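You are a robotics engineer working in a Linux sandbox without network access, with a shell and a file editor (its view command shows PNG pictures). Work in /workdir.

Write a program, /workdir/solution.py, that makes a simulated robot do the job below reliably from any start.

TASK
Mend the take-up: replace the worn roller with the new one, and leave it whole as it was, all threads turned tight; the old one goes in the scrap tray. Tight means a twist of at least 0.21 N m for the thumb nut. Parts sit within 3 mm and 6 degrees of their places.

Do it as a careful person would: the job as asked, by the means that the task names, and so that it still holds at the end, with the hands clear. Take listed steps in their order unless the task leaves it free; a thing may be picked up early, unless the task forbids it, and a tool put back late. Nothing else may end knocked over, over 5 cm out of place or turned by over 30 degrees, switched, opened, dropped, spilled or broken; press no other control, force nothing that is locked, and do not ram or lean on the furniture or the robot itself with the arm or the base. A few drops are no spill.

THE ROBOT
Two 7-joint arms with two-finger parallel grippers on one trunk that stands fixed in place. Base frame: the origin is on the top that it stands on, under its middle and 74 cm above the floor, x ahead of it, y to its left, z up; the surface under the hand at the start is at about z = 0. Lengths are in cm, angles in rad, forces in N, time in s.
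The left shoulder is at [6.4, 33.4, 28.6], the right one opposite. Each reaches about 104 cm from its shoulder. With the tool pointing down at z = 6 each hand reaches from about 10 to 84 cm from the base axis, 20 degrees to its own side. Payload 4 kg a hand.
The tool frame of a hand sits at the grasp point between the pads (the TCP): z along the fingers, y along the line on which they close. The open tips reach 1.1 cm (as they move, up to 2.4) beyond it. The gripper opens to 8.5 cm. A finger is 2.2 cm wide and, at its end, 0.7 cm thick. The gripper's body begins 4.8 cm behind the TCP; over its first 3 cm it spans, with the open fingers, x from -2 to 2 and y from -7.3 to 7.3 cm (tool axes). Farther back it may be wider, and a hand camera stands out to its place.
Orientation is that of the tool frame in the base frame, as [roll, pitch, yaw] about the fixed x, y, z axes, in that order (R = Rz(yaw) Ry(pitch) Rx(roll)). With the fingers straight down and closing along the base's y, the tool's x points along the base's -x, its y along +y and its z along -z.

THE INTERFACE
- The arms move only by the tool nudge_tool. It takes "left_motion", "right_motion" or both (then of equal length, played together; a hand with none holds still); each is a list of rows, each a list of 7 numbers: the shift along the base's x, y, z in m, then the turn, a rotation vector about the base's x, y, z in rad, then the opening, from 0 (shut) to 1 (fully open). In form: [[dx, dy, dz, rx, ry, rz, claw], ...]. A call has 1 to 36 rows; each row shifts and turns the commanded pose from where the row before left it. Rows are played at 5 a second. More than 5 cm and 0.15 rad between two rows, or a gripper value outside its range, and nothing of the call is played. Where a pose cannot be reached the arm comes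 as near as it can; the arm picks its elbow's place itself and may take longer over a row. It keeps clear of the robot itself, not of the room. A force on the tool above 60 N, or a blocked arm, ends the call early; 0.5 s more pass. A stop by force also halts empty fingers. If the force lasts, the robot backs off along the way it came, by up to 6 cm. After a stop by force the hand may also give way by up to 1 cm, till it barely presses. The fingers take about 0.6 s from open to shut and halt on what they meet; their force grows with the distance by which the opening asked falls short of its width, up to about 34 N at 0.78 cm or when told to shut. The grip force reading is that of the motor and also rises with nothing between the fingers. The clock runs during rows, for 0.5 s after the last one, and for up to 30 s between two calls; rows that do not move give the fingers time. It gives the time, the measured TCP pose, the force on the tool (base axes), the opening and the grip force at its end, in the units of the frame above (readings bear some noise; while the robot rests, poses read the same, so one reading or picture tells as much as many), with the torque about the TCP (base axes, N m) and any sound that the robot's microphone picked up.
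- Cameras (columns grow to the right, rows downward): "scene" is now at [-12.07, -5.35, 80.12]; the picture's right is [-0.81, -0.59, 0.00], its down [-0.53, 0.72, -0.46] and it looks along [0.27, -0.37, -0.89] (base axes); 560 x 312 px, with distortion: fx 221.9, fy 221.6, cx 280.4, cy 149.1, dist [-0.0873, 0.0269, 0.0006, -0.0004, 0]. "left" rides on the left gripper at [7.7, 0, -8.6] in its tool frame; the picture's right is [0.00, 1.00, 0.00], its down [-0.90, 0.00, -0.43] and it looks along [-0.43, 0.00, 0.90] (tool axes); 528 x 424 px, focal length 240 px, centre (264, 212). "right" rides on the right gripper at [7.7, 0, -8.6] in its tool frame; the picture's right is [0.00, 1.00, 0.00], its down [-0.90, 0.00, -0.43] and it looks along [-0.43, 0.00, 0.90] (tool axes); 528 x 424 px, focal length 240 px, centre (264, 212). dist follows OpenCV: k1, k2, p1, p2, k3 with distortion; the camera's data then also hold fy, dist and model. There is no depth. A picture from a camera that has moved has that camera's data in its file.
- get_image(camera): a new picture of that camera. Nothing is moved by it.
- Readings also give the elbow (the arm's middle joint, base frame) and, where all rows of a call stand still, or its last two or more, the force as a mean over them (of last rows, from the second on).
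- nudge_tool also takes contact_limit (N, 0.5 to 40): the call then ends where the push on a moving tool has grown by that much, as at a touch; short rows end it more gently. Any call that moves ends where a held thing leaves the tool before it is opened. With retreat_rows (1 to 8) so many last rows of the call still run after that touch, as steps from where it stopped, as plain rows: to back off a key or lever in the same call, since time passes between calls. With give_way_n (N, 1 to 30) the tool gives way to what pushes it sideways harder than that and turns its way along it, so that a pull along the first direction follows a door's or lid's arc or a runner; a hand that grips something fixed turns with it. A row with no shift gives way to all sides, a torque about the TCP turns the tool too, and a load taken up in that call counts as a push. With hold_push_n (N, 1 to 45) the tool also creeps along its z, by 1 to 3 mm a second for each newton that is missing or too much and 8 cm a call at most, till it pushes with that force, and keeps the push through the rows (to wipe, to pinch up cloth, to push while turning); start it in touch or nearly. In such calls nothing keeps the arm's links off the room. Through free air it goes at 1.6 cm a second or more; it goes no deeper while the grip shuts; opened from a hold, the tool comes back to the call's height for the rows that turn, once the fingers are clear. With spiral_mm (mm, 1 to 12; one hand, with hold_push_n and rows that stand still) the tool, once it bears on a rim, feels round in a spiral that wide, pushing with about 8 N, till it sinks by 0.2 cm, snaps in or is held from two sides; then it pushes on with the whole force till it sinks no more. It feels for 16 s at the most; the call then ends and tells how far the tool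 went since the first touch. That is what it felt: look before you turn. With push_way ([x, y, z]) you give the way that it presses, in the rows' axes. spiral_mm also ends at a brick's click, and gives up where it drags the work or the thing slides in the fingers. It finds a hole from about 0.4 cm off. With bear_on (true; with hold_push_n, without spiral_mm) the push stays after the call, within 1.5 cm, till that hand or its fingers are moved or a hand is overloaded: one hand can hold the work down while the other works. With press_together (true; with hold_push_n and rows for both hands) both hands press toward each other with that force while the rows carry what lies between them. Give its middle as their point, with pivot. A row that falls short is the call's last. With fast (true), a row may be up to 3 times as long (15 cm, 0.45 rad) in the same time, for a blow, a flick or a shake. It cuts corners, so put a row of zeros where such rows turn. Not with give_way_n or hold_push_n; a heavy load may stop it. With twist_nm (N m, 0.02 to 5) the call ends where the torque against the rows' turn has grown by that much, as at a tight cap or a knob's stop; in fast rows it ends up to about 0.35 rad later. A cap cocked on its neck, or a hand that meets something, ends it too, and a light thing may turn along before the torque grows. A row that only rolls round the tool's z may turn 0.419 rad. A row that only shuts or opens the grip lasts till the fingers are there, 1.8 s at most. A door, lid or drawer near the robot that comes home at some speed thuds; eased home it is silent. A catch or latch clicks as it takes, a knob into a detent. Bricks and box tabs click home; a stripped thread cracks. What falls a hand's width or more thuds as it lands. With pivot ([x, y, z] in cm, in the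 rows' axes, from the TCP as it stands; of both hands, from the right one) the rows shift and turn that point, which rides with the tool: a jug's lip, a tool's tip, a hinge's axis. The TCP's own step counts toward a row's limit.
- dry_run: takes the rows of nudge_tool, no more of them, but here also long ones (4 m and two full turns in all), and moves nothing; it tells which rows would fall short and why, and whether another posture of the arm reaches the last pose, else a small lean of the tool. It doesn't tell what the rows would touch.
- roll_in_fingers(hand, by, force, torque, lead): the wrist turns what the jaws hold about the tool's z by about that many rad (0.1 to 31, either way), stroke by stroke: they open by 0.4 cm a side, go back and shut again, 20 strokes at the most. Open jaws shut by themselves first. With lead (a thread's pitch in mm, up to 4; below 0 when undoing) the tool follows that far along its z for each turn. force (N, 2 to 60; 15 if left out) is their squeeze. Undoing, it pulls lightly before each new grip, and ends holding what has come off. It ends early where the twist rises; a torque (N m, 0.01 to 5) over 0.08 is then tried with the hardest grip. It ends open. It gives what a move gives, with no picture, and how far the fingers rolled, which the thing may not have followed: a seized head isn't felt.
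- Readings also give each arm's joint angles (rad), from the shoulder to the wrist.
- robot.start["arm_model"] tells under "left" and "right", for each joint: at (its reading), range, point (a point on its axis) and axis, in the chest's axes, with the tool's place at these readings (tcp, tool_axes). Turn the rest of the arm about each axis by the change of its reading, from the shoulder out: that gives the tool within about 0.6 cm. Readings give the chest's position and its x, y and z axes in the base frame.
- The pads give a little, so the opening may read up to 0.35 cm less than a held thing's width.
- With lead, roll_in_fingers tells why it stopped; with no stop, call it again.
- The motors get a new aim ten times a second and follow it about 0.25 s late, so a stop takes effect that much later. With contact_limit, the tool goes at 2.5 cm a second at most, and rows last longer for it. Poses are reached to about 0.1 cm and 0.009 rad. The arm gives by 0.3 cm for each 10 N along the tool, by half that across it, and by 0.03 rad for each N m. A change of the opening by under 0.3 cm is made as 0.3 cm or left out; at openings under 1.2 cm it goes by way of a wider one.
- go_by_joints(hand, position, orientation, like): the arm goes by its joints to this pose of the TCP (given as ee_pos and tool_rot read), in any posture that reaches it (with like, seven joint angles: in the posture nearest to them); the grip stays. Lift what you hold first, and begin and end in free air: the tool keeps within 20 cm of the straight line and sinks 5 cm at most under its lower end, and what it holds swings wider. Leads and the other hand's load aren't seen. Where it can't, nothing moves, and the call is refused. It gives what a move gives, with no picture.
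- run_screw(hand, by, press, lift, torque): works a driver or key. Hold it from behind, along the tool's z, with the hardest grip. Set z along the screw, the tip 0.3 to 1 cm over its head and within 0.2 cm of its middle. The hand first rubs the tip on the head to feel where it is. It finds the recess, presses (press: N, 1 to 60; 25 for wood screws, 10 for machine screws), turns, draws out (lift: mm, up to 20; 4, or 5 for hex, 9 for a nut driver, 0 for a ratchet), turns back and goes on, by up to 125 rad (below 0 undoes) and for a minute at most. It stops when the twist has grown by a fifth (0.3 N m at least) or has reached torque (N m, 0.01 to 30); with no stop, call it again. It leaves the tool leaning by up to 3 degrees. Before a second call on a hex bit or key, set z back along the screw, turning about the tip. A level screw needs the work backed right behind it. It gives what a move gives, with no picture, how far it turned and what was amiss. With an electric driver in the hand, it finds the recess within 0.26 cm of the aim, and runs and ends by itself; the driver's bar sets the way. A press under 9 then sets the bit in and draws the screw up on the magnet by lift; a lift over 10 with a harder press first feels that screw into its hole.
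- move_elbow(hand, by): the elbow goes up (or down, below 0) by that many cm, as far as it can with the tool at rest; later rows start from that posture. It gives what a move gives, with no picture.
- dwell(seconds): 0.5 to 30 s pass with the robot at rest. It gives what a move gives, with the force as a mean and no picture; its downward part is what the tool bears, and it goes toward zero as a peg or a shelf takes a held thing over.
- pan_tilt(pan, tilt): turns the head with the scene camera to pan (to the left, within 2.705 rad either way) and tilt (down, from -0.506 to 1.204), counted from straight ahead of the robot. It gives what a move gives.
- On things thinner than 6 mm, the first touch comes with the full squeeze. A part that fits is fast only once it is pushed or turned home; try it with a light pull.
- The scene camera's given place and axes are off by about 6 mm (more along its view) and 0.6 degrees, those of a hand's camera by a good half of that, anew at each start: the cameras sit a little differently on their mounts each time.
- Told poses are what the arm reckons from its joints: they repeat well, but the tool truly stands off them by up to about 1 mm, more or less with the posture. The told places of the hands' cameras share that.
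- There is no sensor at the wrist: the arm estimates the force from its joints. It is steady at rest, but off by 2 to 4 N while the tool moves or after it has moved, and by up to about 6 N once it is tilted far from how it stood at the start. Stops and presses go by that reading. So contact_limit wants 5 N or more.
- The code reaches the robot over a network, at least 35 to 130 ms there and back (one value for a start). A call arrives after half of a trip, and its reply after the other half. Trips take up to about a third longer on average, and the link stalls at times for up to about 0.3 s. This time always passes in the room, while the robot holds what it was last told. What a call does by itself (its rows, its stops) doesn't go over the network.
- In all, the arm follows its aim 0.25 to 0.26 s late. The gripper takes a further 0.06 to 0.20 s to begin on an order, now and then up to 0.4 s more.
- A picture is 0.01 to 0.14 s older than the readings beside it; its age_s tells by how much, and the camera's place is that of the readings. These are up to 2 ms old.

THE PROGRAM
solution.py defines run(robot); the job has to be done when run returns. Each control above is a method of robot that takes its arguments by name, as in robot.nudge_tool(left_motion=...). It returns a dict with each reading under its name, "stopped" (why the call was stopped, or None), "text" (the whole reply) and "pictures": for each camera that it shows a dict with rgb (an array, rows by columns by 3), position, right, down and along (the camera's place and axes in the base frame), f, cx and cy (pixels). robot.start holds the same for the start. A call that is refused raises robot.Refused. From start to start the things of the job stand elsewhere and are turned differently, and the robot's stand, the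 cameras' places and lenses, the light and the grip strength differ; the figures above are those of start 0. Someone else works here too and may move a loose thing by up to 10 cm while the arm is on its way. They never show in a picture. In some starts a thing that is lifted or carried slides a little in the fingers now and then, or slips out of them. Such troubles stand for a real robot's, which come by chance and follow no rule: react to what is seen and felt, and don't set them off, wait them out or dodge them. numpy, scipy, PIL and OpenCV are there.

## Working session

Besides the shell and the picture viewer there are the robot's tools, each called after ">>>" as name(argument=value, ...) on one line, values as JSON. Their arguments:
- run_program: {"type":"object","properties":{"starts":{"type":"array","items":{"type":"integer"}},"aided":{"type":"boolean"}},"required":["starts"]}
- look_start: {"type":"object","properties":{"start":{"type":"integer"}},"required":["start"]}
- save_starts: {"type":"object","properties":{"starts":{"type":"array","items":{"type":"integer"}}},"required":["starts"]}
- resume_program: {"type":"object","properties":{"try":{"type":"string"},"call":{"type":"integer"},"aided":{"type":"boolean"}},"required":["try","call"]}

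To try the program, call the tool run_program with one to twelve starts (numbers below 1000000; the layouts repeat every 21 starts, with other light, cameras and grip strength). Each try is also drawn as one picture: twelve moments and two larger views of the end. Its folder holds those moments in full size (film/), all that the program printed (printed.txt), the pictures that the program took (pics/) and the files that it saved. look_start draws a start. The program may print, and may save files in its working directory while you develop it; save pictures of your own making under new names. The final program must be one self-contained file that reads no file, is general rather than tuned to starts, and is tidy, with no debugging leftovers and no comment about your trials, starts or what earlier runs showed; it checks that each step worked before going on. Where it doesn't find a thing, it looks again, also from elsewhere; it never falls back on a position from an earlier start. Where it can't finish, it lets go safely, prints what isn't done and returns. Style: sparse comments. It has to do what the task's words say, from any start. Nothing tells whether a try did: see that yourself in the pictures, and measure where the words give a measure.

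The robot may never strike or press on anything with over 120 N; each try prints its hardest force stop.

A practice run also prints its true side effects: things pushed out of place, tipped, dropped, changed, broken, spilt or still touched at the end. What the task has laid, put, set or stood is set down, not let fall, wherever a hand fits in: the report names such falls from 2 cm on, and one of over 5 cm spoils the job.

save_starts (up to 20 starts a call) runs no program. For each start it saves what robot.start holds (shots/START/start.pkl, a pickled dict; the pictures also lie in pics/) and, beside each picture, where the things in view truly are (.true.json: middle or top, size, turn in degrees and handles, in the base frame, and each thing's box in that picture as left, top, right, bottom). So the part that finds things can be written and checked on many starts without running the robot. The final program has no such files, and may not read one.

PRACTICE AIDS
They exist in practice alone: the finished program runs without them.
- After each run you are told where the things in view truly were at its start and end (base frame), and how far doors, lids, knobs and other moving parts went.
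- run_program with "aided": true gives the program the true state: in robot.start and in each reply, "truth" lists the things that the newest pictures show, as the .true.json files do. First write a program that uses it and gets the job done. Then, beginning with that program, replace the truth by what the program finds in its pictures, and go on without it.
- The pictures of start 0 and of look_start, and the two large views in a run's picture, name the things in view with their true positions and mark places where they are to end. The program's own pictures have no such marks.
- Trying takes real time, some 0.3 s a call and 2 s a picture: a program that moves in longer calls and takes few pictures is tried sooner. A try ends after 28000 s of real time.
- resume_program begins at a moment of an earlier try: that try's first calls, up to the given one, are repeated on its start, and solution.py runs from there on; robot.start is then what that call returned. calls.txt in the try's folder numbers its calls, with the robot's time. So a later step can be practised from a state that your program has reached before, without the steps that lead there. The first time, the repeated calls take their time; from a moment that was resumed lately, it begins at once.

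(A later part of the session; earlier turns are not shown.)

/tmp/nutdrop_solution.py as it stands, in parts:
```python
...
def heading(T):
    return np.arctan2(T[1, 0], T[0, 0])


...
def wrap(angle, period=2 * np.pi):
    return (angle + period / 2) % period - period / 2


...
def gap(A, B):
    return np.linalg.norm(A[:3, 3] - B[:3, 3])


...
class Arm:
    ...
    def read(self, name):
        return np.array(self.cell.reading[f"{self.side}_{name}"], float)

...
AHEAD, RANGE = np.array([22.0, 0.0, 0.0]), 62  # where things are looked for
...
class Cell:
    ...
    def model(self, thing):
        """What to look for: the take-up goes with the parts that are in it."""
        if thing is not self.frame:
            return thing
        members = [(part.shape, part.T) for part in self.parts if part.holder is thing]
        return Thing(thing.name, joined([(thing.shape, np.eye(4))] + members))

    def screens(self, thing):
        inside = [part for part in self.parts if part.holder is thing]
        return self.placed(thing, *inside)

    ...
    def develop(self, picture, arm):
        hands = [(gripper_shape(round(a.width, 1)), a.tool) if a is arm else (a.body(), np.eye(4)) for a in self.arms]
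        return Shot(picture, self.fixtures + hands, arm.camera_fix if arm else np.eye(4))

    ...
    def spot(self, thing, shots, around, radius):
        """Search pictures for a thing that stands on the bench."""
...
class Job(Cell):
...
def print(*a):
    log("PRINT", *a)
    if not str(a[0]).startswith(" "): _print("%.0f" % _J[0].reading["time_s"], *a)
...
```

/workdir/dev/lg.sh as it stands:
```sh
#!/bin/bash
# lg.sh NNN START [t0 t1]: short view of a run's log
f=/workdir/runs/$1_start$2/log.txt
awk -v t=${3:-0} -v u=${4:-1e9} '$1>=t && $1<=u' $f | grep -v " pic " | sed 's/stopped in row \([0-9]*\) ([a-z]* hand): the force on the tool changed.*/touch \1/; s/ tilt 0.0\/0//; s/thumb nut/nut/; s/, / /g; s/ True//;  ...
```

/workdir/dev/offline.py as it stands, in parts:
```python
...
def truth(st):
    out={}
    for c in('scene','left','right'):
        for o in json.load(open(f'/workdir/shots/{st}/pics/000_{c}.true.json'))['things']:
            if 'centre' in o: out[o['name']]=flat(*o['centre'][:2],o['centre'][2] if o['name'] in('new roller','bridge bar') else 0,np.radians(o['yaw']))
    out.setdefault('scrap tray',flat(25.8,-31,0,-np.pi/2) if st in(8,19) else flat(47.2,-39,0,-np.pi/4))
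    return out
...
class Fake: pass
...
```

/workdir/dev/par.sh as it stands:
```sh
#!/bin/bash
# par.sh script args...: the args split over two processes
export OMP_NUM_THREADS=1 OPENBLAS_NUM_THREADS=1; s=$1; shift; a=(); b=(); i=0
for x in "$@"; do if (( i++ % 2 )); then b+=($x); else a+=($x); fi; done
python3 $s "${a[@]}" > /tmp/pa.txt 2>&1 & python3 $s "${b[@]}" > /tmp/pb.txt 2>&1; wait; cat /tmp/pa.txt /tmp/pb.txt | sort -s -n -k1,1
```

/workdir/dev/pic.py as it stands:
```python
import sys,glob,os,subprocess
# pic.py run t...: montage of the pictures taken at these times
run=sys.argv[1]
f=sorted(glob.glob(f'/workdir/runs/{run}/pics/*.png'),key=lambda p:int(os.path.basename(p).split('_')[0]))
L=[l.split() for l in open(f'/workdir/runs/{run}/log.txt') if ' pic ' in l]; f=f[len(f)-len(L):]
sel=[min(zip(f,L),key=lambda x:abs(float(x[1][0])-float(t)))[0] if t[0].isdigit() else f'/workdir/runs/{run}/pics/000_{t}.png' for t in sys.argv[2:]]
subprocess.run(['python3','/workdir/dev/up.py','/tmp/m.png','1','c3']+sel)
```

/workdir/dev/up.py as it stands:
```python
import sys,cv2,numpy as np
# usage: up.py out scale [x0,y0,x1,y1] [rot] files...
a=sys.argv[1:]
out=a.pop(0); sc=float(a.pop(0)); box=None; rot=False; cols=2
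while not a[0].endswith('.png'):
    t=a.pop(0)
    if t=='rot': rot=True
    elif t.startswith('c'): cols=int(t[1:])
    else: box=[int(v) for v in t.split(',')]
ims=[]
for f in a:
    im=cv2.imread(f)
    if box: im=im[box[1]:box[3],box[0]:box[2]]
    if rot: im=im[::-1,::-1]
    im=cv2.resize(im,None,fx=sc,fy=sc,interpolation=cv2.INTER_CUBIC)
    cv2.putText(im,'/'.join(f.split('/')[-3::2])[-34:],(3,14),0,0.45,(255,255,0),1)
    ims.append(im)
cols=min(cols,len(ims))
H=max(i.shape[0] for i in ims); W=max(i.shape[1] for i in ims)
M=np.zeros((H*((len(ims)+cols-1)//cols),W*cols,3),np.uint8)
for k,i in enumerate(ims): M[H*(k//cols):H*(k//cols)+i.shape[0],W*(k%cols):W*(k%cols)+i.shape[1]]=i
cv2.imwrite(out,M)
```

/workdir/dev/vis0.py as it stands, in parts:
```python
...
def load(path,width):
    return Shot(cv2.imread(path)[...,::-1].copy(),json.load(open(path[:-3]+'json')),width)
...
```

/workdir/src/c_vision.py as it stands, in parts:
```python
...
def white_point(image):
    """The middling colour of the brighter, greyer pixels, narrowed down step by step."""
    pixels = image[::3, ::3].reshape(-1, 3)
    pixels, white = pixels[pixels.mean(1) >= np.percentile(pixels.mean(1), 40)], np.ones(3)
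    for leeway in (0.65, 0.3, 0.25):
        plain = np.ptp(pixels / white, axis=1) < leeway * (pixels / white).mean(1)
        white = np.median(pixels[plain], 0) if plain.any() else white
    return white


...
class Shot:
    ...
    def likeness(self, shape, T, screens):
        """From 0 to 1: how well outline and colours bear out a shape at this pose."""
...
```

>>> save_starts(starts=[1039,1040,1041,1042,1043,1044,1045,1046,1047,1048,1049,1050,1051,1052,1053,1054,1055,1056,1057,1058])

```text
shots/1039: start.pkl, pics/000_scene.true.json, pics/000_right.true.json, pics/000_left.true.json
shots/1040: start.pkl, pics/000_scene.true.json, pics/000_right.true.json, pics/000_left.true.json
shots/1041: start.pkl, pics/000_scene.true.json, pics/000_right.true.json, pics/000_left.true.json
shots/1042: start.pkl, pics/000_scene.true.json, pics/000_right.true.json, pics/000_left.true.json
shots/1043: start.pkl, pics/000_scene.true.json, pics/000_right.true.json, pics/000_left.true.json
shots/1044: start.pkl, pics/000_scene.true.json, pics/000_right.true.json, pics/000_left.true.json
shots/1045: start.pkl, pics/000_scene.true.json, pics/000_right.true.json, pics/000_left.true.json
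shots/1046: start.pkl, pics/000_scene.true.json, pics/000_right.true.json, pics/000_left.true.json
shots/1047: start.pkl, pics/000_scene.true.json, pics/000_right.true.json, pics/000_left.true.json
shots/1048: start.pkl, pics/000_scene.true.json, pics/000_right.true.json, pics/000_left.true.json
shots/1049: start.pkl, pics/000_scene.true.json, pics/000_right.true.json, pics/000_left.true.json
shots/1050: start.pkl, pics/000_scene.true.json, pics/000_right.true.json, pics/000_left.true.json
shots/1051: start.pkl, pics/000_scene.true.json, pics/000_right.true.json, pics/000_left.true.json
shots/1052: start.pkl, pics/000_scene.true.json, pics/000_right.true.json, pics/000_left.true.json
shots/1053: start.pkl, pics/000_scene.true.json, pics/000_right.true.json, pics/000_left.true.json
shots/1054: start.pkl, pics/000_scene.true.json, pics/000_right.true.json, pics/000_left.true.json
shots/1055: start.pkl, pics/000_scene.true.json, pics/000_right.true.json, pics/000_left.true.json
shots/1056: start.pkl, pics/000_scene.true.json, pics/000_right.true.json, pics/000_left.true.json
shots/1057: start.pkl, pics/000_scene.true.json, pics/000_right.true.json, pics/000_left.true.json
shots/1058: start.pkl, pics/000_scene.true.json, pics/000_right.true.json, pics/000_left.true.json
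```

>>> save_starts(starts=[1059,1060,1061,1062,1063,1064,1065,1066,1067,1068,1069,1070,1071,1072,1073,1074,1075,1076,1077,1078])

```text
shots/1059: start.pkl, pics/000_scene.true.json, pics/000_right.true.json, pics/000_left.true.json
shots/1060: start.pkl, pics/000_scene.true.json, pics/000_right.true.json, pics/000_left.true.json
shots/1061: start.pkl, pics/000_scene.true.json, pics/000_right.true.json, pics/000_left.true.json
shots/1062: start.pkl, pics/000_scene.true.json, pics/000_right.true.json, pics/000_left.true.json
shots/1063: start.pkl, pics/000_scene.true.json, pics/000_right.true.json, pics/000_left.true.json
shots/1064: start.pkl, pics/000_scene.true.json, pics/000_right.true.json, pics/000_left.true.json
shots/1065: start.pkl, pics/000_scene.true.json, pics/000_right.true.json, pics/000_left.true.json
shots/1066: start.pkl, pics/000_scene.true.json, pics/000_right.true.json, pics/000_left.true.json
shots/1067: start.pkl, pics/000_scene.true.json, pics/000_right.true.json, pics/000_left.true.json
shots/1068: start.pkl, pics/000_scene.true.json, pics/000_right.true.json, pics/000_left.true.json
shots/1069: start.pkl, pics/000_scene.true.json, pics/000_right.true.json, pics/000_left.true.json
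shots/1070: start.pkl, pics/000_scene.true.json, pics/000_right.true.json, pics/000_left.true.json
shots/1071: start.pkl, pics/000_scene.true.json, pics/000_right.true.json, pics/000_left.true.json
shots/1072: start.pkl, pics/000_scene.true.json, pics/000_right.true.json, pics/000_left.true.json
shots/1073: start.pkl, pics/000_scene.true.json, pics/000_right.true.json, pics/000_left.true.json
shots/1074: start.pkl, pics/000_scene.true.json, pics/000_right.true.json, pics/000_left.true.json
shots/1075: start.pkl, pics/000_scene.true.json, pics/000_right.true.json, pics/000_left.true.json
shots/1076: start.pkl, pics/000_scene.true.json, pics/000_right.true.json, pics/000_left.true.json
shots/1077: start.pkl, pics/000_scene.true.json, pics/000_right.true.json, pics/000_left.true.json
shots/1078: start.pkl, pics/000_scene.true.json, pics/000_right.true.json, pics/000_left.true.json
```

>>> save_starts(starts=[1079,1080,1081,1082,1083,1084,1085,1086,1087,1088,1089,1090,1091,1092,1093,1094,1095,1096,1097,1098])

```text
shots/1079: start.pkl, pics/000_scene.true.json, pics/000_right.true.json, pics/000_left.true.json
shots/1080: start.pkl, pics/000_scene.true.json, pics/000_right.true.json, pics/000_left.true.json
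shots/1081: start.pkl, pics/000_scene.true.json, pics/000_right.true.json, pics/000_left.true.json
shots/1082: start.pkl, pics/000_scene.true.json, pics/000_right.true.json, pics/000_left.true.json
shots/1083: start.pkl, pics/000_scene.true.json, pics/000_right.true.json, pics/000_left.true.json
shots/1084: start.pkl, pics/000_scene.true.json, pics/000_right.true.json, pics/000_left.true.json
shots/1085: start.pkl, pics/000_scene.true.json, pics/000_right.true.json, pics/000_left.true.json
shots/1086: start.pkl, pics/000_scene.true.json, pics/000_right.true.json, pics/000_left.true.json
shots/1087: start.pkl, pics/000_scene.true.json, pics/000_right.true.json, pics/000_left.true.json
shots/1088: start.pkl, pics/000_scene.true.json, pics/000_right.true.json, pics/000_left.true.json
shots/1089: start.pkl, pics/000_scene.true.json, pics/000_right.true.json, pics/000_left.true.json
shots/1090: start.pkl, pics/000_scene.true.json, pics/000_right.true.json, pics/000_left.true.json
shots/1091: start.pkl, pics/000_scene.true.json, pics/000_right.true.json, pics/000_left.true.json
shots/1092: start.pkl, pics/000_scene.true.json, pics/000_right.true.json, pics/000_left.true.json
shots/1093: start.pkl, pics/000_scene.true.json, pics/000_right.true.json, pics/000_left.true.json
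shots/1094: start.pkl, pics/000_scene.true.json, pics/000_right.true.json, pics/000_left.true.json
shots/1095: start.pkl, pics/000_scene.true.json, pics/000_right.true.json, pics/000_left.true.json
shots/1096: start.pkl, pics/000_scene.true.json, pics/000_right.true.json, pics/000_left.true.json
shots/1097: start.pkl, pics/000_scene.true.json, pics/000_right.true.json, pics/000_left.true.json
shots/1098: start.pkl, pics/000_scene.true.json, pics/000_right.true.json, pics/000_left.true.json
```

```bash
cd /workdir && sed -i 's/for leeway in (0.65, 0.3, 0.25):/for leeway in (0.8, 0.3, 0.25):/' src/c_vision.py && cat > dev/t_survey.py <<'E'
exec(open('/workdir/dev/offline.py').read())
for st in map(int,sys.argv[1:]):
    r=Fake(); r.start=pickle.load(open(f'/workdir/shots/{st}/start.pkl','rb')); j=Job(r); t=truth(st%21); P=r.start['pictures']
    shots=[j.develop(P['scene'],None)]+[j.develop(P[a.side],a) for a in j.arms]
    W=[white_point(np.float32(P[c]['rgb'])+4) for c in('scene','left','right')]
    line='%d cast %s lum %s '%(st,' '.join('%+.2f'%((w[0]-w[2])/w.mean()) for w in W),' '.join('%3d'%w.mean() for w in W)); flag=''
    for th,k in zip((j.leaflet,j.frame,j.tray,j.new),('take-up leaflet','take-up frame','scrap tray','new roller')):
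        if j.spot(th,shots,AHEAD,RANGE):
            L=max(s.likeness(j.model(th).shape,th.T,j.screens(th)) for s in shots); e=gap(th.T,t[k]); y=np.degrees(wrap(heading(th.T)-heading(t[k]),th.period))
            line+='| %.2f %.1f %2.0f '%(L,e,y); flag+=' WRONG'*bool(e>2.5 or abs(y)>8)+' LOW'*bool(L<0.66)
        else: line+='|  -          '; flag+=' MISS'*(th in(j.leaflet,j.frame))
    print(line,flag,flush=True)
E
dev/par.sh dev/t_survey.py 485 275 200 $(seq 1000 1098) > /tmp/survey.txt; wc -l /tmp/survey.txt; grep -E "^(485|275|200) |WRONG|LOW|MISS|Error" /tmp/survey.txt
```

```text
Still running in the background as job /tmp/bash_jobs.1000/42d18cc8206b (pid 14166).
```

```bash
wc -l /tmp/pa.txt /tmp/pb.txt; cat /tmp/pa.txt /tmp/pb.txt | grep -E "^(485|275|200) |WRONG|LOW|MISS|Error"; ps aux --sort=-%cpu | head -5 | cut -c1-160
```

```text
   49 /tmp/pa.txt
   49 /tmp/pb.txt
   98 total
485 cast +0.46 +0.10 +0.16 lum 123 141 176 | 0.91 0.5  0 | 0.79 0.3  0 | 0.80 0.8  1 | 0.81 1.0  1  
200 cast +0.30 +0.27 +0.19 lum 184 176 196 | 0.99 0.3 -0 | 0.81 0.6  0 | 0.87 0.4  0 | 0.90 0.4  0  
1015 cast +0.21 +0.24 +0.22 lum 137 160 148 | 0.99 0.2  0 | 0.78 0.6  0 | 0.90 0.7  0 | 0.60 0.9  8   WRONG LOW
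1027 cast +0.16 +0.12 +0.15 lum 153 151 158 | 0.70 2.2 -0 | 0.75 2.0 -0 | 0.90 2.6 -0 | 0.83 1.6 -0   WRONG
1033 cast +0.14 +0.17 +0.12 lum 118 147 134 | 0.94 0.2  0 | 0.80 2.0 -0 | 0.95 3.0  0 | 0.92 0.2  0   WRONG
1041 cast +0.18 +0.11 +0.18 lum 133 138 138 | 0.99 0.3  0 | 0.80 0.6  0 | 0.81 0.2 -0 | 0.59 0.4 11   WRONG LOW
1067 cast +0.17 +0.22 +0.22 lum 157 175 174 | 0.98 0.3 -0 | 0.81 1.6 -1 | 0.86 0.3  0 | 0.64 0.2  2   LOW
275 cast +0.35 +0.26 +0.13 lum 164 216 195 | 0.81 0.7  0 | 0.81 0.6  1 | 0.80 0.6  0 | 0.81 0.5  1  
1012 cast +0.09 +0.13 +0.09 lum 138 133 161 | 0.99 0.2  0 | 0.84 1.7 -1 | 0.92 2.7 -1 | 0.84 0.1 -0   WRONG
1088 cast +0.20 +0.12 +0.10 lum 164 190 219 | 1.00 0.2  0 | 0.83 0.7 -0 | 0.75 0.1  0 | 0.52 0.2 -7   LOW
USER       PID %CPU %MEM    VSZ   RSS TTY      STAT START   TIME COMMAND
root         1  0.5  0.3  67364 14340 ?        S<Ll Dec27   5:10 /process_api --firecracker-init --addr 0.0.0.0:2024 --max-ws-buffer-size 32768 --block-local-co
```

```bash
cd /workdir && dev/lg.sh 053 479 815 | grep -B2 -E "HUNT" | grep -v retire | head -30; T=$(dev/lg.sh 053 479 815 | grep HUNT | awk '{print $1}' | head -6 | tr '\n' ' '); python3 dev/pic.py 053_start479 $T >/dev/null 2>&1; cat runs/053_*/log.txt | grep -c ELBOW; grep -l -E "leant|CRASH" runs/053_*/log.txt
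```

```text
1247.9  traces ['0.81 [-4.0 35.0 1.0] 0.8' '0.76 [-5.0 32.0 2.0] 0.8']
1247.9  HUNT second nut at [-3.6 34.7 1.3] err [-33.6 56.95 0.2] yaw 6.9 tilt 38.9/0 ASKEW 
--
1713.8  traces ['0.80 [-3.0 35.0 2.0] 0.8' '0.75 [-6.0 33.0 2.0] 0.8']
1713.8  HUNT second nut at [-3.02 34.88 1.62] ASKEW 
--
2391.4  traces ['0.82 [-3.0 34.0 2.0] 0.8' '0.76 [-7.0 31.0 2.0] 0.8']
2391.4  HUNT second nut at [-3.11 33.92 2.1] ASKEW 
--
2890.8  traces ['0.80 [-3.0 34.0 2.0] 0.8' '0.64 [-7.0 32.0 2.0] -0.8']
2890.8  HUNT second nut at [-3.0 33.8 2.2] err [-33.04 56.01 1.11] yaw 11.1 tilt 39.4/0 ASKEW 
--
3287.3  traces ['0.80 [-3.0 35.0 2.0] 0.8' '0.76 [-5.0 33.0 2.0] 0.8']
3287.3  HUNT second nut at [-2.8 34.5 1.9] err [-32.85 56.71 0.8] yaw -17.1 tilt 39.2/0 ASKEW 
--
3614.8  traces ['0.76 [-3.0 34.0 2.0] 0.8' '0.69 [-8.0 29.0 2.0] 0.8']
3614.8  HUNT second nut at [-2.8 34.3 2.0] err [-32.82 56.47 0.93] yaw 5.4 tilt 39.0/0 ASKEW 
--
3785.5  traces ['0.82 [-3.0 34.0 2.0] 0.8' '0.72 [-5.0 33.0 2.0] 0.7']
3785.5  HUNT second nut at [-2.9 34.0 2.2] err [-32.9 56.23 1.1] yaw 20.2 tilt 39.4/0 ASKEW 
104
```

View /tmp/m.png

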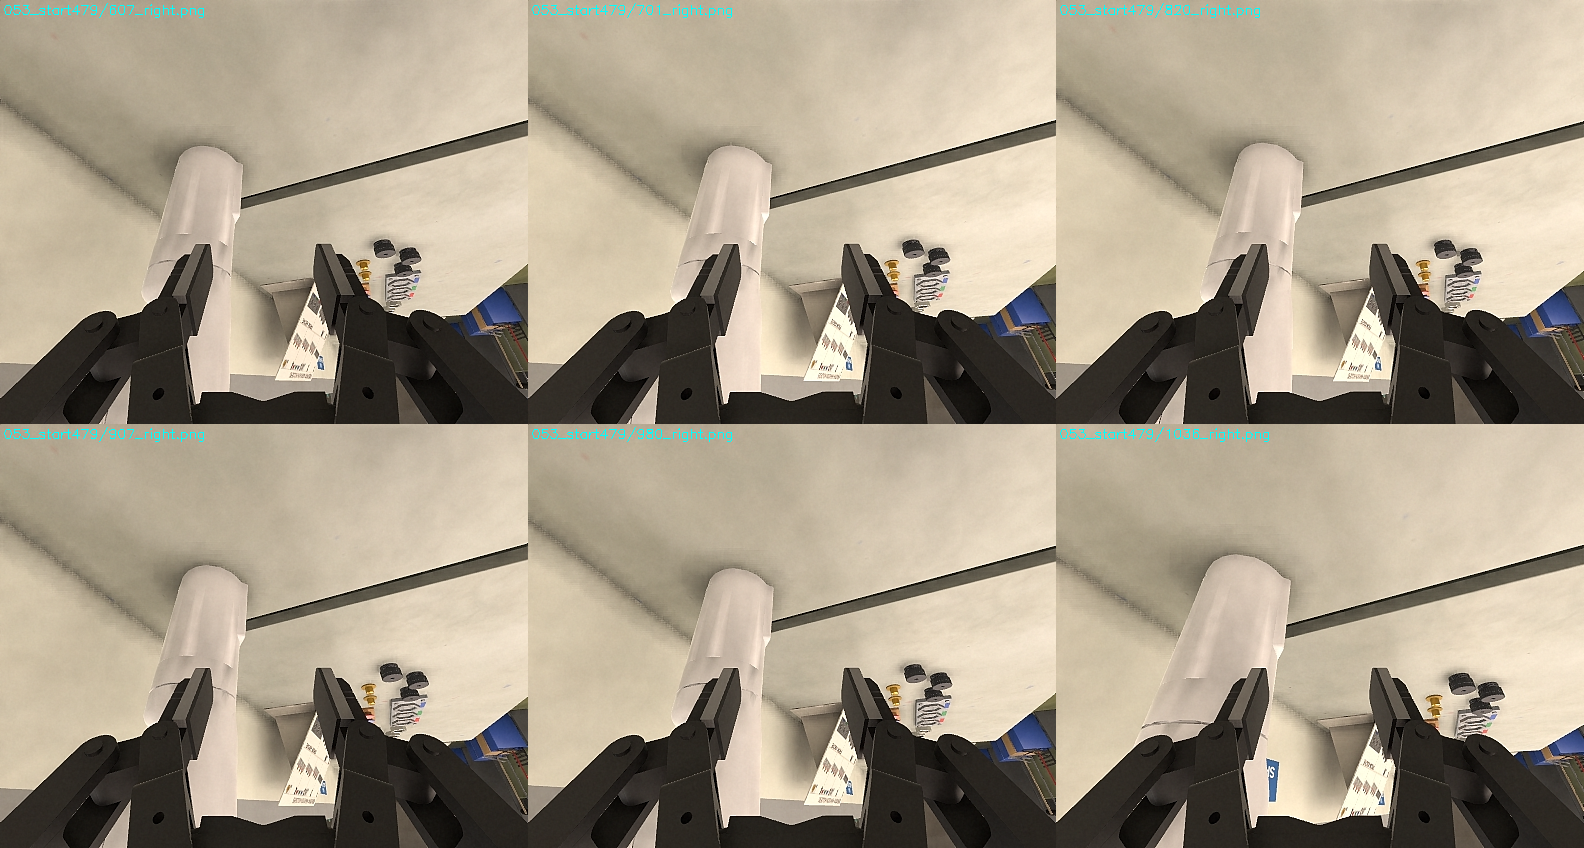

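```bash
cd /workdir && ls && wc src/*.py && cat src/a_geometry.py src/b_models.py
```

```text
dev
pics
runs
shots
solution.py
src
start0
  200   947  7126 src/a_geometry.py
  208  1379  9809 src/b_models.py
  272  1913 15750 src/c_vision.py
  337  1822 15844 src/d_arm.py
  383  2425 20899 src/e_cell.py
  512  3103 26490 src/f_job.py
 1912 11589 95918 total
"""Mend the take-up: swap its worn roller for the new one. Lengths are in cm."""
import contextlib
import copy
import functools
import itertools

import cv2
import numpy as np
from scipy.spatial import ConvexHull
from scipy.spatial.transform import Rotation

UP = np.array([0.0, 0.0, 1.0])


class Trouble(Exception):
    """A step did not work out."""


class Setback(Trouble):
    """A try at a step did not work out, and another one may."""


# ---------------------------------------------------------------- poses and solids

def pose(at=(0, 0, 0), turn=(0, 0, 0)):
    """One pose, or one for each row of `turn`."""
    R = Rotation.from_rotvec(np.array(turn, float)).as_matrix()
    T = np.zeros((*R.shape[:-2], 4, 4))
    T[..., :3, :3], T[..., :3, 3], T[..., 3, 3] = R, at, 1
    return T


def flat(x, y, z=0.0, yaw=0.0):
    return pose((x, y, z), (0, 0, yaw))


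def inv(T):
    return np.linalg.inv(T)


def carry(T, points):
    """Points moved by one pose, or by each of a stack of poses."""
    return points @ T[..., :3, :3].swapaxes(-1, -2) + (T[:3, 3] if T.ndim == 2 else T[:, None, :3, 3])


def heading(T):
    return np.arctan2(T[1, 0], T[0, 0])


def rotvec(R):
    return Rotation.from_matrix(R[..., :3, :3]).as_rotvec()


def wrap(angle, period=2 * np.pi):
    return (angle + period / 2) % period - period / 2


def unit(v):
    return v / np.maximum(np.linalg.norm(v, axis=-1, keepdims=True), 1e-9)


def onto(a, b):
    """The least turn that takes one direction onto another."""
    axis = np.cross(a, b)
    return unit(axis + (1e-8, 0, 0)) * np.arctan2(np.linalg.norm(axis), np.dot(a, b))


def gap(A, B):
    return np.linalg.norm(A[:3, 3] - B[:3, 3])


def raised(T, by):
    return pose(UP * by) @ T


class Solid:
    """A convex piece: its corners, face planes and edges."""

    def __init__(self, corners, colour=None, drawn=True):
        self.corners, self.colour, self.drawn = np.array(corners, float), colour, drawn
        self.middle = self.corners.mean(0)
        self.radius = np.linalg.norm(self.corners - self.middle, axis=1).max()
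        hull = ConvexHull(self.corners)
        self.planes = np.unique(hull.equations.round(5) + 0.0, axis=0)
        self.edges = []
        for i, j in itertools.product(range(len(hull.simplices) if drawn else 0), range(3)):
            k = hull.neighbors[i, j]
            n, m = hull.equations[i, :3], hull.equations[k, :3]
            if i < k and n @ m < 0.9999:
                a, b = self.corners[np.delete(hull.simplices[i], j)]
                self.edges.append((a, b, n, m))


def corners(x, y, z):
    return np.array(list(itertools.product(x, y, z)), float)


def box(x, y, z, colour=None, drawn=True):
    return Solid(corners(x, y, z), colour, drawn)


def ring(radius, count=24):
    a = np.arange(count) * 2 * np.pi / count
    return np.stack([np.cos(a), np.sin(a)], 1) * np.reshape(radius, (-1, 1))


def rod(axis, span, radius, colour=None, at=(0, 0, 0), drawn=True, sides=24):
    ends = [np.insert(ring(radius, sides), axis, s, axis=1) for s in span]
    return Solid(np.vstack(ends) + at, colour, drawn)


def limb(a, b, radius):
    ball = radius * unit(np.delete(corners(*[(-1, 0, 1)] * 3), 13, axis=0))
    return Solid(np.vstack([a + ball, b + ball]), drawn=False)


def loop(points, normal):
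    """Edges of a closed outline that is drawn on a face."""
    return [(a, b, normal, normal) for a, b in zip(points, np.roll(points, -1, 0))]


def circle(x, y, z, radius, side=1):
    return loop(np.insert(ring(radius, 16), 2, 0, axis=1) + (x, y, z), UP * side)


def rim(points, z, side):
    """Edges of a level outline, counterclockwise, between a top or bottom face and its walls."""
    return [(a, b, n, unit(np.cross(b - a, UP))) for a, b, n, _ in loop(np.insert(points, 2, z, axis=1), UP * side)]


def rounded(x, y, radius):
    arcs = ring(radius, 24)[1::2]
    return arcs + np.sign(arcs) * (x - radius, y - radius)


def facing(rows, eye):
    """Which edge points face an eye at this place, or at each of these places."""
    a, b = (eye @ n.T > (rows[:, :3] * n).sum(1) for n in (rows[:, 6:9], rows[:, 9:12]))
    return np.where(rows[:, 12] > 0, a | b, a != b)


class Shape:
    """Solids, with points along their edges for matching to pictures."""

    def __init__(self, solids, outlines=(), spacing=0.25):
        self.solids, self.outlines = solids, list(outlines)
        self.colours = np.array([s.colour or "" for s in solids])
        self.corners = np.vstack([s.corners for s in solids])
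        self.low, self.high = self.corners.min(0), self.corners.max(0)
        rows = []
        for a, b, n, m in [e for s in solids for e in s.edges] + self.outlines:
            count = int(np.ceil(np.linalg.norm(b - a) / spacing))
            crease = not 0.8 < n @ m < 0.99999
            for t in (np.arange(count) + 0.5) / count:
                rows.append(np.r_[a + t * (b - a), unit(b - a), n, m, crease])
        self.rows = np.array(rows).reshape(-1, 13)
        self.sparse = np.random.default_rng(0).permutation(self.rows)[:240]

    def depth(self, eye, points, shrink=0.0):
        """Where the sight lines to the points first meet each solid (1 is at the point)."""
        first, sight = np.full((len(self.solids), len(points)), np.inf), points - eye
        lines = unit(sight)
        for row, s in zip(first, self.solids):
            to_middle = s.middle - eye
            near = np.flatnonzero(to_middle @ to_middle - (lines @ to_middle) ** 2 < (s.radius + 0.1) ** 2)
            start = s.planes[:, :3] @ eye + s.planes[:, 3] + shrink
            slope = sight[near] @ s.planes[:, :3].T
            t = -start / np.where(np.abs(slope) < 1e-9, 1e-9, slope)
            enter = np.where(slope < -1e-9, t, 0).max(1)
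            hit = enter < np.where(slope >= -1e-9, t, np.inf).min(1)
            row[near[hit]] = enter[hit]
        return first

    def distance(self, points, within):
        """A lower bound of each point's distance, close where it is under `within`."""
        d = np.linalg.norm(np.maximum(np.maximum(self.low - points, points - self.high), 0), axis=-1)
        near = d < within
        if near.any():
            p = points[near]
            exact = np.min([(p @ s.planes[:, :3].T + s.planes[:, 3]).max(-1) for s in self.solids], 0)
            d[near] = np.where(d[near] > 0, np.maximum(d[near], exact), exact)
        return d


def distances(points, members, within=2.0):
    """How far each point is from the nearest of these (shape, pose) pairs."""
    return np.min([shape.distance(carry(inv(T), points), within) for shape, T in members], 0)


def heights(points, members):
    """The same, with the bench top counted in."""
    return np.minimum(points[..., 2], distances(points, members))


def joined(members):
    """One shape out of several, each at its pose."""
    solids = [Solid(carry(T, s.corners), s.colour, s.drawn) for shape, T in members for s in shape.solids]
    outlines = [(carry(T, a), carry(T, b), T[:3, :3] @ n, T[:3, :3] @ m)
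                for shape, T in members for a, b, n, m in shape.outlines]
    return Shape(solids, outlines)


# ---------------------------------------------------------------- what things look like

STUD_X, STUD_TOP, POST_TOP, PITCH, THREAD = 7.5, 12.9, 10.1, 0.15, 0.9
TIGHT = 0.21  # N m


def frame_shape():
    solids = [box((-10, 10), (-5.47, 5.47), (0, 1.57), "green")]
    for s in (-1, 1):
        post = [corners((s * 6.6, s * 8.4), (-3, 3), (1.57, 9.1)),
                corners((s * 6.83, s * 8.4), (-3, 3), (POST_TOP,))]
        solids += [Solid(np.vstack(post), "green"),
                   rod(2, (POST_TOP, STUD_TOP - 0.05), 0.37, None, (s * STUD_X, 0, 0))]
        for t in (-1, 1):
            lip = [corners((s * 5.55, s * 6.6), (t * 2.15, t * 3), (1.57, 8.8)),
                   corners((s * 5.55, s * 6.6), (t * 2.45, t * 3), (9.75,))]
            solids.append(Solid(np.vstack(lip), "green"))
    return Shape(solids)


def roller_shape(colour):
    solids = [Solid(np.vstack([corners((s * 5.33, s * 6.55), (-2.11, 2.11), (-1.91, 1.91)),
                               corners((s * 5.33, s * 6.55), (-1.91, 1.91), (-2.11, 2.11))]), "cream")
              for s in (-1, 1)]
    if colour == "brown":
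        solids += [rod(0, (s * 1.73, s * 4.95), 1.9, colour) for s in (-1, 1)]
        solids.append(rod(0, (-1.73, 1.73), 1.8, "cream"))
    else:
        solids.append(rod(0, (-4.95, 4.95), 1.9, colour))
    return Shape(solids)


def bar_shape():
    holes = [e for s in (-1, 1) for t in (-1, 1) for e in circle(s * STUD_X, 0, t * 0.6, 0.5, t)]
    return Shape([box((-9, 9), (-1.49, 1.49), (-0.6, 0.6), "yellow")], holes)


def nut_shape():
    star = ring(1.57 - 0.09 * np.cos(np.arange(48) * np.pi / 3), 48)
    outlines = rim(star, 1.1, 1) + rim(star, -0.28, -1) + circle(0, 0, 1.1, 0.45) + circle(0, 0, -1.1, 0.45, -1)
    walls = rim(ring(1.6, 16), 1.1, 1)
    flanks = [(a, a - 1.38 * UP, n, m) for (a, _, _, n), (*_, m) in zip(walls[1:] + walls, walls)]
    outlines += 2 * flanks  # short as they are, they tell its tilt
    return Shape([rod(2, (-0.28, 1.1), 1.5, "dark", drawn=False), rod(2, (-1.1, -0.28), 0.8)],
                 outlines, spacing=0.15)


def tray_shape():
    foot, top = corners((-8.75, 8.75), (-4.75, 4.75), (0,)), corners((-9.25, 9.25), (-5.25, 5.25), (2.8,))
    walls = [np.vstack([foot[side], top[side]]) for side in ([0, 1], [2, 3], [0, 2], [1, 3])]
    solids = [Solid(np.vstack([w, w - 0.4 * np.sign(w) * (1, 1, 0)]), "red", drawn=False) for w in walls]
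    return Shape(solids + [box((-8.7, 8.7), (-4.7, 4.7), (0, 0.4), "red", drawn=False)],
                 rim(rounded(9.25, 5.25, 1), 2.8, 1) + rim(rounded(8.75, 4.75, 1), 0, -1))


def leaflet_shape():
    """A card that leans on its strut, with the three boldest of its figures."""
    card = pose((0, -9.65, 0), (np.radians(63.1), 0, 0))
    sheet = carry(card, corners((-21, 21), (0, 29.7), (0,)))
    figures = [((-18.5, -11.5), (16.5, 21.5)), ((-8.5, 3.5), (3, 10)), ((6, 19.3), (3, 10.5))]
    solids = [Solid(carry(card, corners(x, y, (0, 0.02))), "ink", drawn=False) for x, y in figures]
    solids += [Solid(carry(card, corners((8.5, 17), (5.3, 8), (0, 0.04))), "yellow", drawn=False),
               Solid(np.vstack([sheet, corners((-21, 21), (9.65,), (0,))]), drawn=False)]
    return Shape(solids, loop(sheet[[0, 2, 3, 1]], card[:3, 2]), spacing=1.0)


def mast_shape():
    return Shape([rod(2, (0, 9), 5.2, at=(-1, 0, 0), drawn=False, sides=12),
                  box((-13, 8.4), (-3.2, 3.2), (8.8, 12.8), drawn=False),
                  limb(np.array([-1.5, 0, 12.6]), np.array([-15.5, 0, 73]), 2.6)])


def tip_reach(width):
    """How far the finger tips stand beyond the TCP at this opening."""
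    return 1.1 + 5.3 * (np.sqrt(1 - (width / 11.43 - 0.085) ** 2) - 0.752)


@functools.lru_cache(None)
def gripper_shape(width):
    w, tip = width / 2, tip_reach(width)
    palm = [corners((-1.6, 1.6), (-3.3, 3.3), (-5.2,)), np.insert(ring(3.9, 12), 2, -8.0, axis=1)]
    solids = [Solid(np.vstack(palm), drawn=False)]
    for s in (-1, 1):
        link = [(w + 0.1, tip - 3.9), (w + 1.3, tip - 3.0), (w + 3.2, tip - 4.3), (6.3, -8), (0.6, -8)]
        solids += [box((-1.15, 1.15), (s * w, s * (w + 1.2)), (tip - 3.9, tip), drawn=False),
                   Solid([(x, s * y, z) for x in (-1.95, 1.95) for y, z in link], drawn=False)]
    return Shape(solids)


def hand_balls(width):
    """The hand, its camera and the wrist as balls: x, y, z, radius in the tool frame."""
    w, tip = width / 2, tip_reach(width)
    balls = [(0, 0, -9, 4.0), (0, 0, -13, 4.5), (0, 0, -18, 4.6), (0, 0, -24, 4.8), (0, 0, -31, 5.5),
             (7.6, 0, -9.8, 1.7), (-4.2, 0, -8.8, 1.6), (-4.2, 0, -11, 1.6)]
    for s in (-1, 1):
        balls += [(x, s * (w + 0.4), tip - back, 0.4 + 0.1 * (back > 1))
                  for x in (-0.7, 0.7) for back in (0.4, 1.5, 2.6)]
        balls += [(0, s * (w + 1.7), tip - 4.9, 1.7), (-0.7, s * 5.3, -7, 1.9), (0.7, s * 5.3, -7, 1.9)]
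    return np.array(balls)


DOWN = np.diag([1.0, -1.0, -1.0])


def tool_pose(at, yaw, pitch=0.0):
    """Fingers down and the camera toward yaw; pitch lifts the camera's side."""
    T = flat(*at, yaw)
    T[:3, :3] = T[:3, :3] @ DOWN
    return T @ pose(turn=(0, pitch, 0))


def grasps(yaws, leans, pitches, backs, shifts=(0,), height=0.0):
    """Tool poses in a part's frame (angles in degrees), and the cost of each one's poorer hold."""
    options = list(itertools.product(np.radians(yaws), np.radians(leans), np.radians(pitches), backs, shifts))
    poses = [pose((shift, 0, height), (lean, 0, 0)) @ tool_pose((0, 0, 0), yaw, pitch) @ pose(-back * UP)
             for yaw, lean, pitch, back, shift in options]
    return np.array(poses), np.array([2 * (back - backs[0]) + 4 * abs(shift) for *_, back, shift in options])


class Thing:
    """A thing on the bench. Its pose T is in the base frame, or in its holder's if it has one."""

    def __init__(self, name, shape, period=np.pi, sides=UP[None]):
        self.name, self.shape, self.period = name, shape, period
        self.attitudes = np.array([pose(-(shape.corners @ up).min() * UP, onto(up, UP)) for up in sides])
        self.rest = self.attitudes[0]
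        self.size = np.linalg.norm((shape.high - shape.low)[:2])
        self.spins = np.eye(4)[None]
        self.T = self.holder = None

    @property
    def where(self):
        return self.T if self.holder is None else self.holder.where @ self.T

    @property
    def known(self):
        return self.T is not None and (not isinstance(self.holder, Thing) or self.holder.known)

    @property
    def askew(self):
        return self.holder is None and not np.allclose(self.T, self.resting(self.T), atol=0.01)

    def put(self, where, holder=None):
        self.T, self.holder = where if holder is None else inv(holder.where) @ where, holder

    def resting(self, T):
        """The nearest pose in which it lies on the bench with one of its sides up."""
        *up, height = max(self.attitudes[:, 2], key=lambda row: row[:3] @ T[2, :3])
        return pose((*T[:2, 3], height), rotvec(T @ pose(turn=onto(up, T[2, :3]))))


class Part(Thing):
    """A part of the take-up. Its middle is at the entry height when it meets the frame from above.

    It comes to rest there at its slot and is fast at its seat. It looks the same after each of its rolls.
    """

    tumbles = pose(turn=np.radians([(0, 0, 0), (45, 0, 0), (90, 0, 0), (180, 0, 0), (0, 90, 0)]))

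    def __init__(self, name, shape, width, holds, seat, entry, rolls=1, period=np.pi, rim_sides=4):
        super().__init__(name, shape, period, np.vstack([UP, np.insert(ring(1, rim_sides), 2, 0, axis=1), -UP]))
        self.width, (self.grasps, self.grasp_costs), self.seat, self.entry = width, holds, seat, entry
        self.rolls = pose(turn=corners(np.arange(rolls) * 2 * np.pi / rolls, (0,), (0,)))
        counts = np.ceil((shape.high - shape.low) / 2.5).astype(int) + 1
        self.bulk = corners(*[np.linspace(*span) for span in zip(shape.low, shape.high, counts)])
        self.outline = self.bulk[self.bulk[:, 2] == shape.low[2]] * (1, 1, 0)
        self.flesh = np.vstack([0.2 * s.middle + 0.8 * s.corners[::1 + len(s.corners) // 20]
                                for s in shape.solids if s.colour])
        self.looseness = 0.8 / np.sqrt((shape.high ** 2).sum() - shape.high ** 2)
        self.booked, self.slot = None, seat

    @property
    def topples(self):
        """By how many quarter turns it is from upright."""
        return round(1 - self.where[2, 2])

    @property
    def proud(self):
        """How far it stands above its seat."""
        return self.T[2, 3] - self.seat[2, 3]

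    def lying(self, topples):
        return [rest for rest in self.attitudes if round(1 - rest[2, 2]) == topples]

    def upright(self, T):
        return max(T @ self.rolls, key=lambda same: same[2, 2])


def roller(name, colour, height):
    pitches = (0, -8, 8, -16, 16, -25, 25, -35, 35, -45, 45)
    holds = grasps((0, 180), (0, -12, 12, -24, 24), pitches, (1.3, 1.7), (0, -3.3, 3.3))
    return Part(name, roller_shape(colour), 3.75, holds, flat(0, 0, height), POST_TOP + 2.1, rolls=4)


def bridge_bar():
    holds = grasps((0, 180), (0,), (0, -12, 12, -24, 24, -36, 36), (2.0, 2.3, 2.6), (0, -3, 3, -6, 6))
    return Part("bridge bar", bar_shape(), 3.0, holds, flat(0, 0, POST_TOP + 0.6), STUD_TOP + 0.6, rolls=2)


def thumb_nut(name, end):
    pitches = [s * p for p in (0, 20, 35, 45, 55, 90, 125, 135, 145, 180) for s in (-1, 1)][1:-1]
    holds = grasps(np.arange(16) * 22.5, (0,), pitches, (1.4, 1.8, 2.2, 2.6), height=0.35)
    seat = flat(end * STUD_X, 0, POST_TOP + 2.3)
    nut = Part(name, nut_shape(), 3.15, holds, seat, STUD_TOP + 1.1, period=np.pi / 4, rim_sides=16)
    nut.slot, nut.spins = raised(seat, THREAD), pose(turn=corners((0,), (0,), np.arange(6) * nut.period / 6))
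    return nut
```

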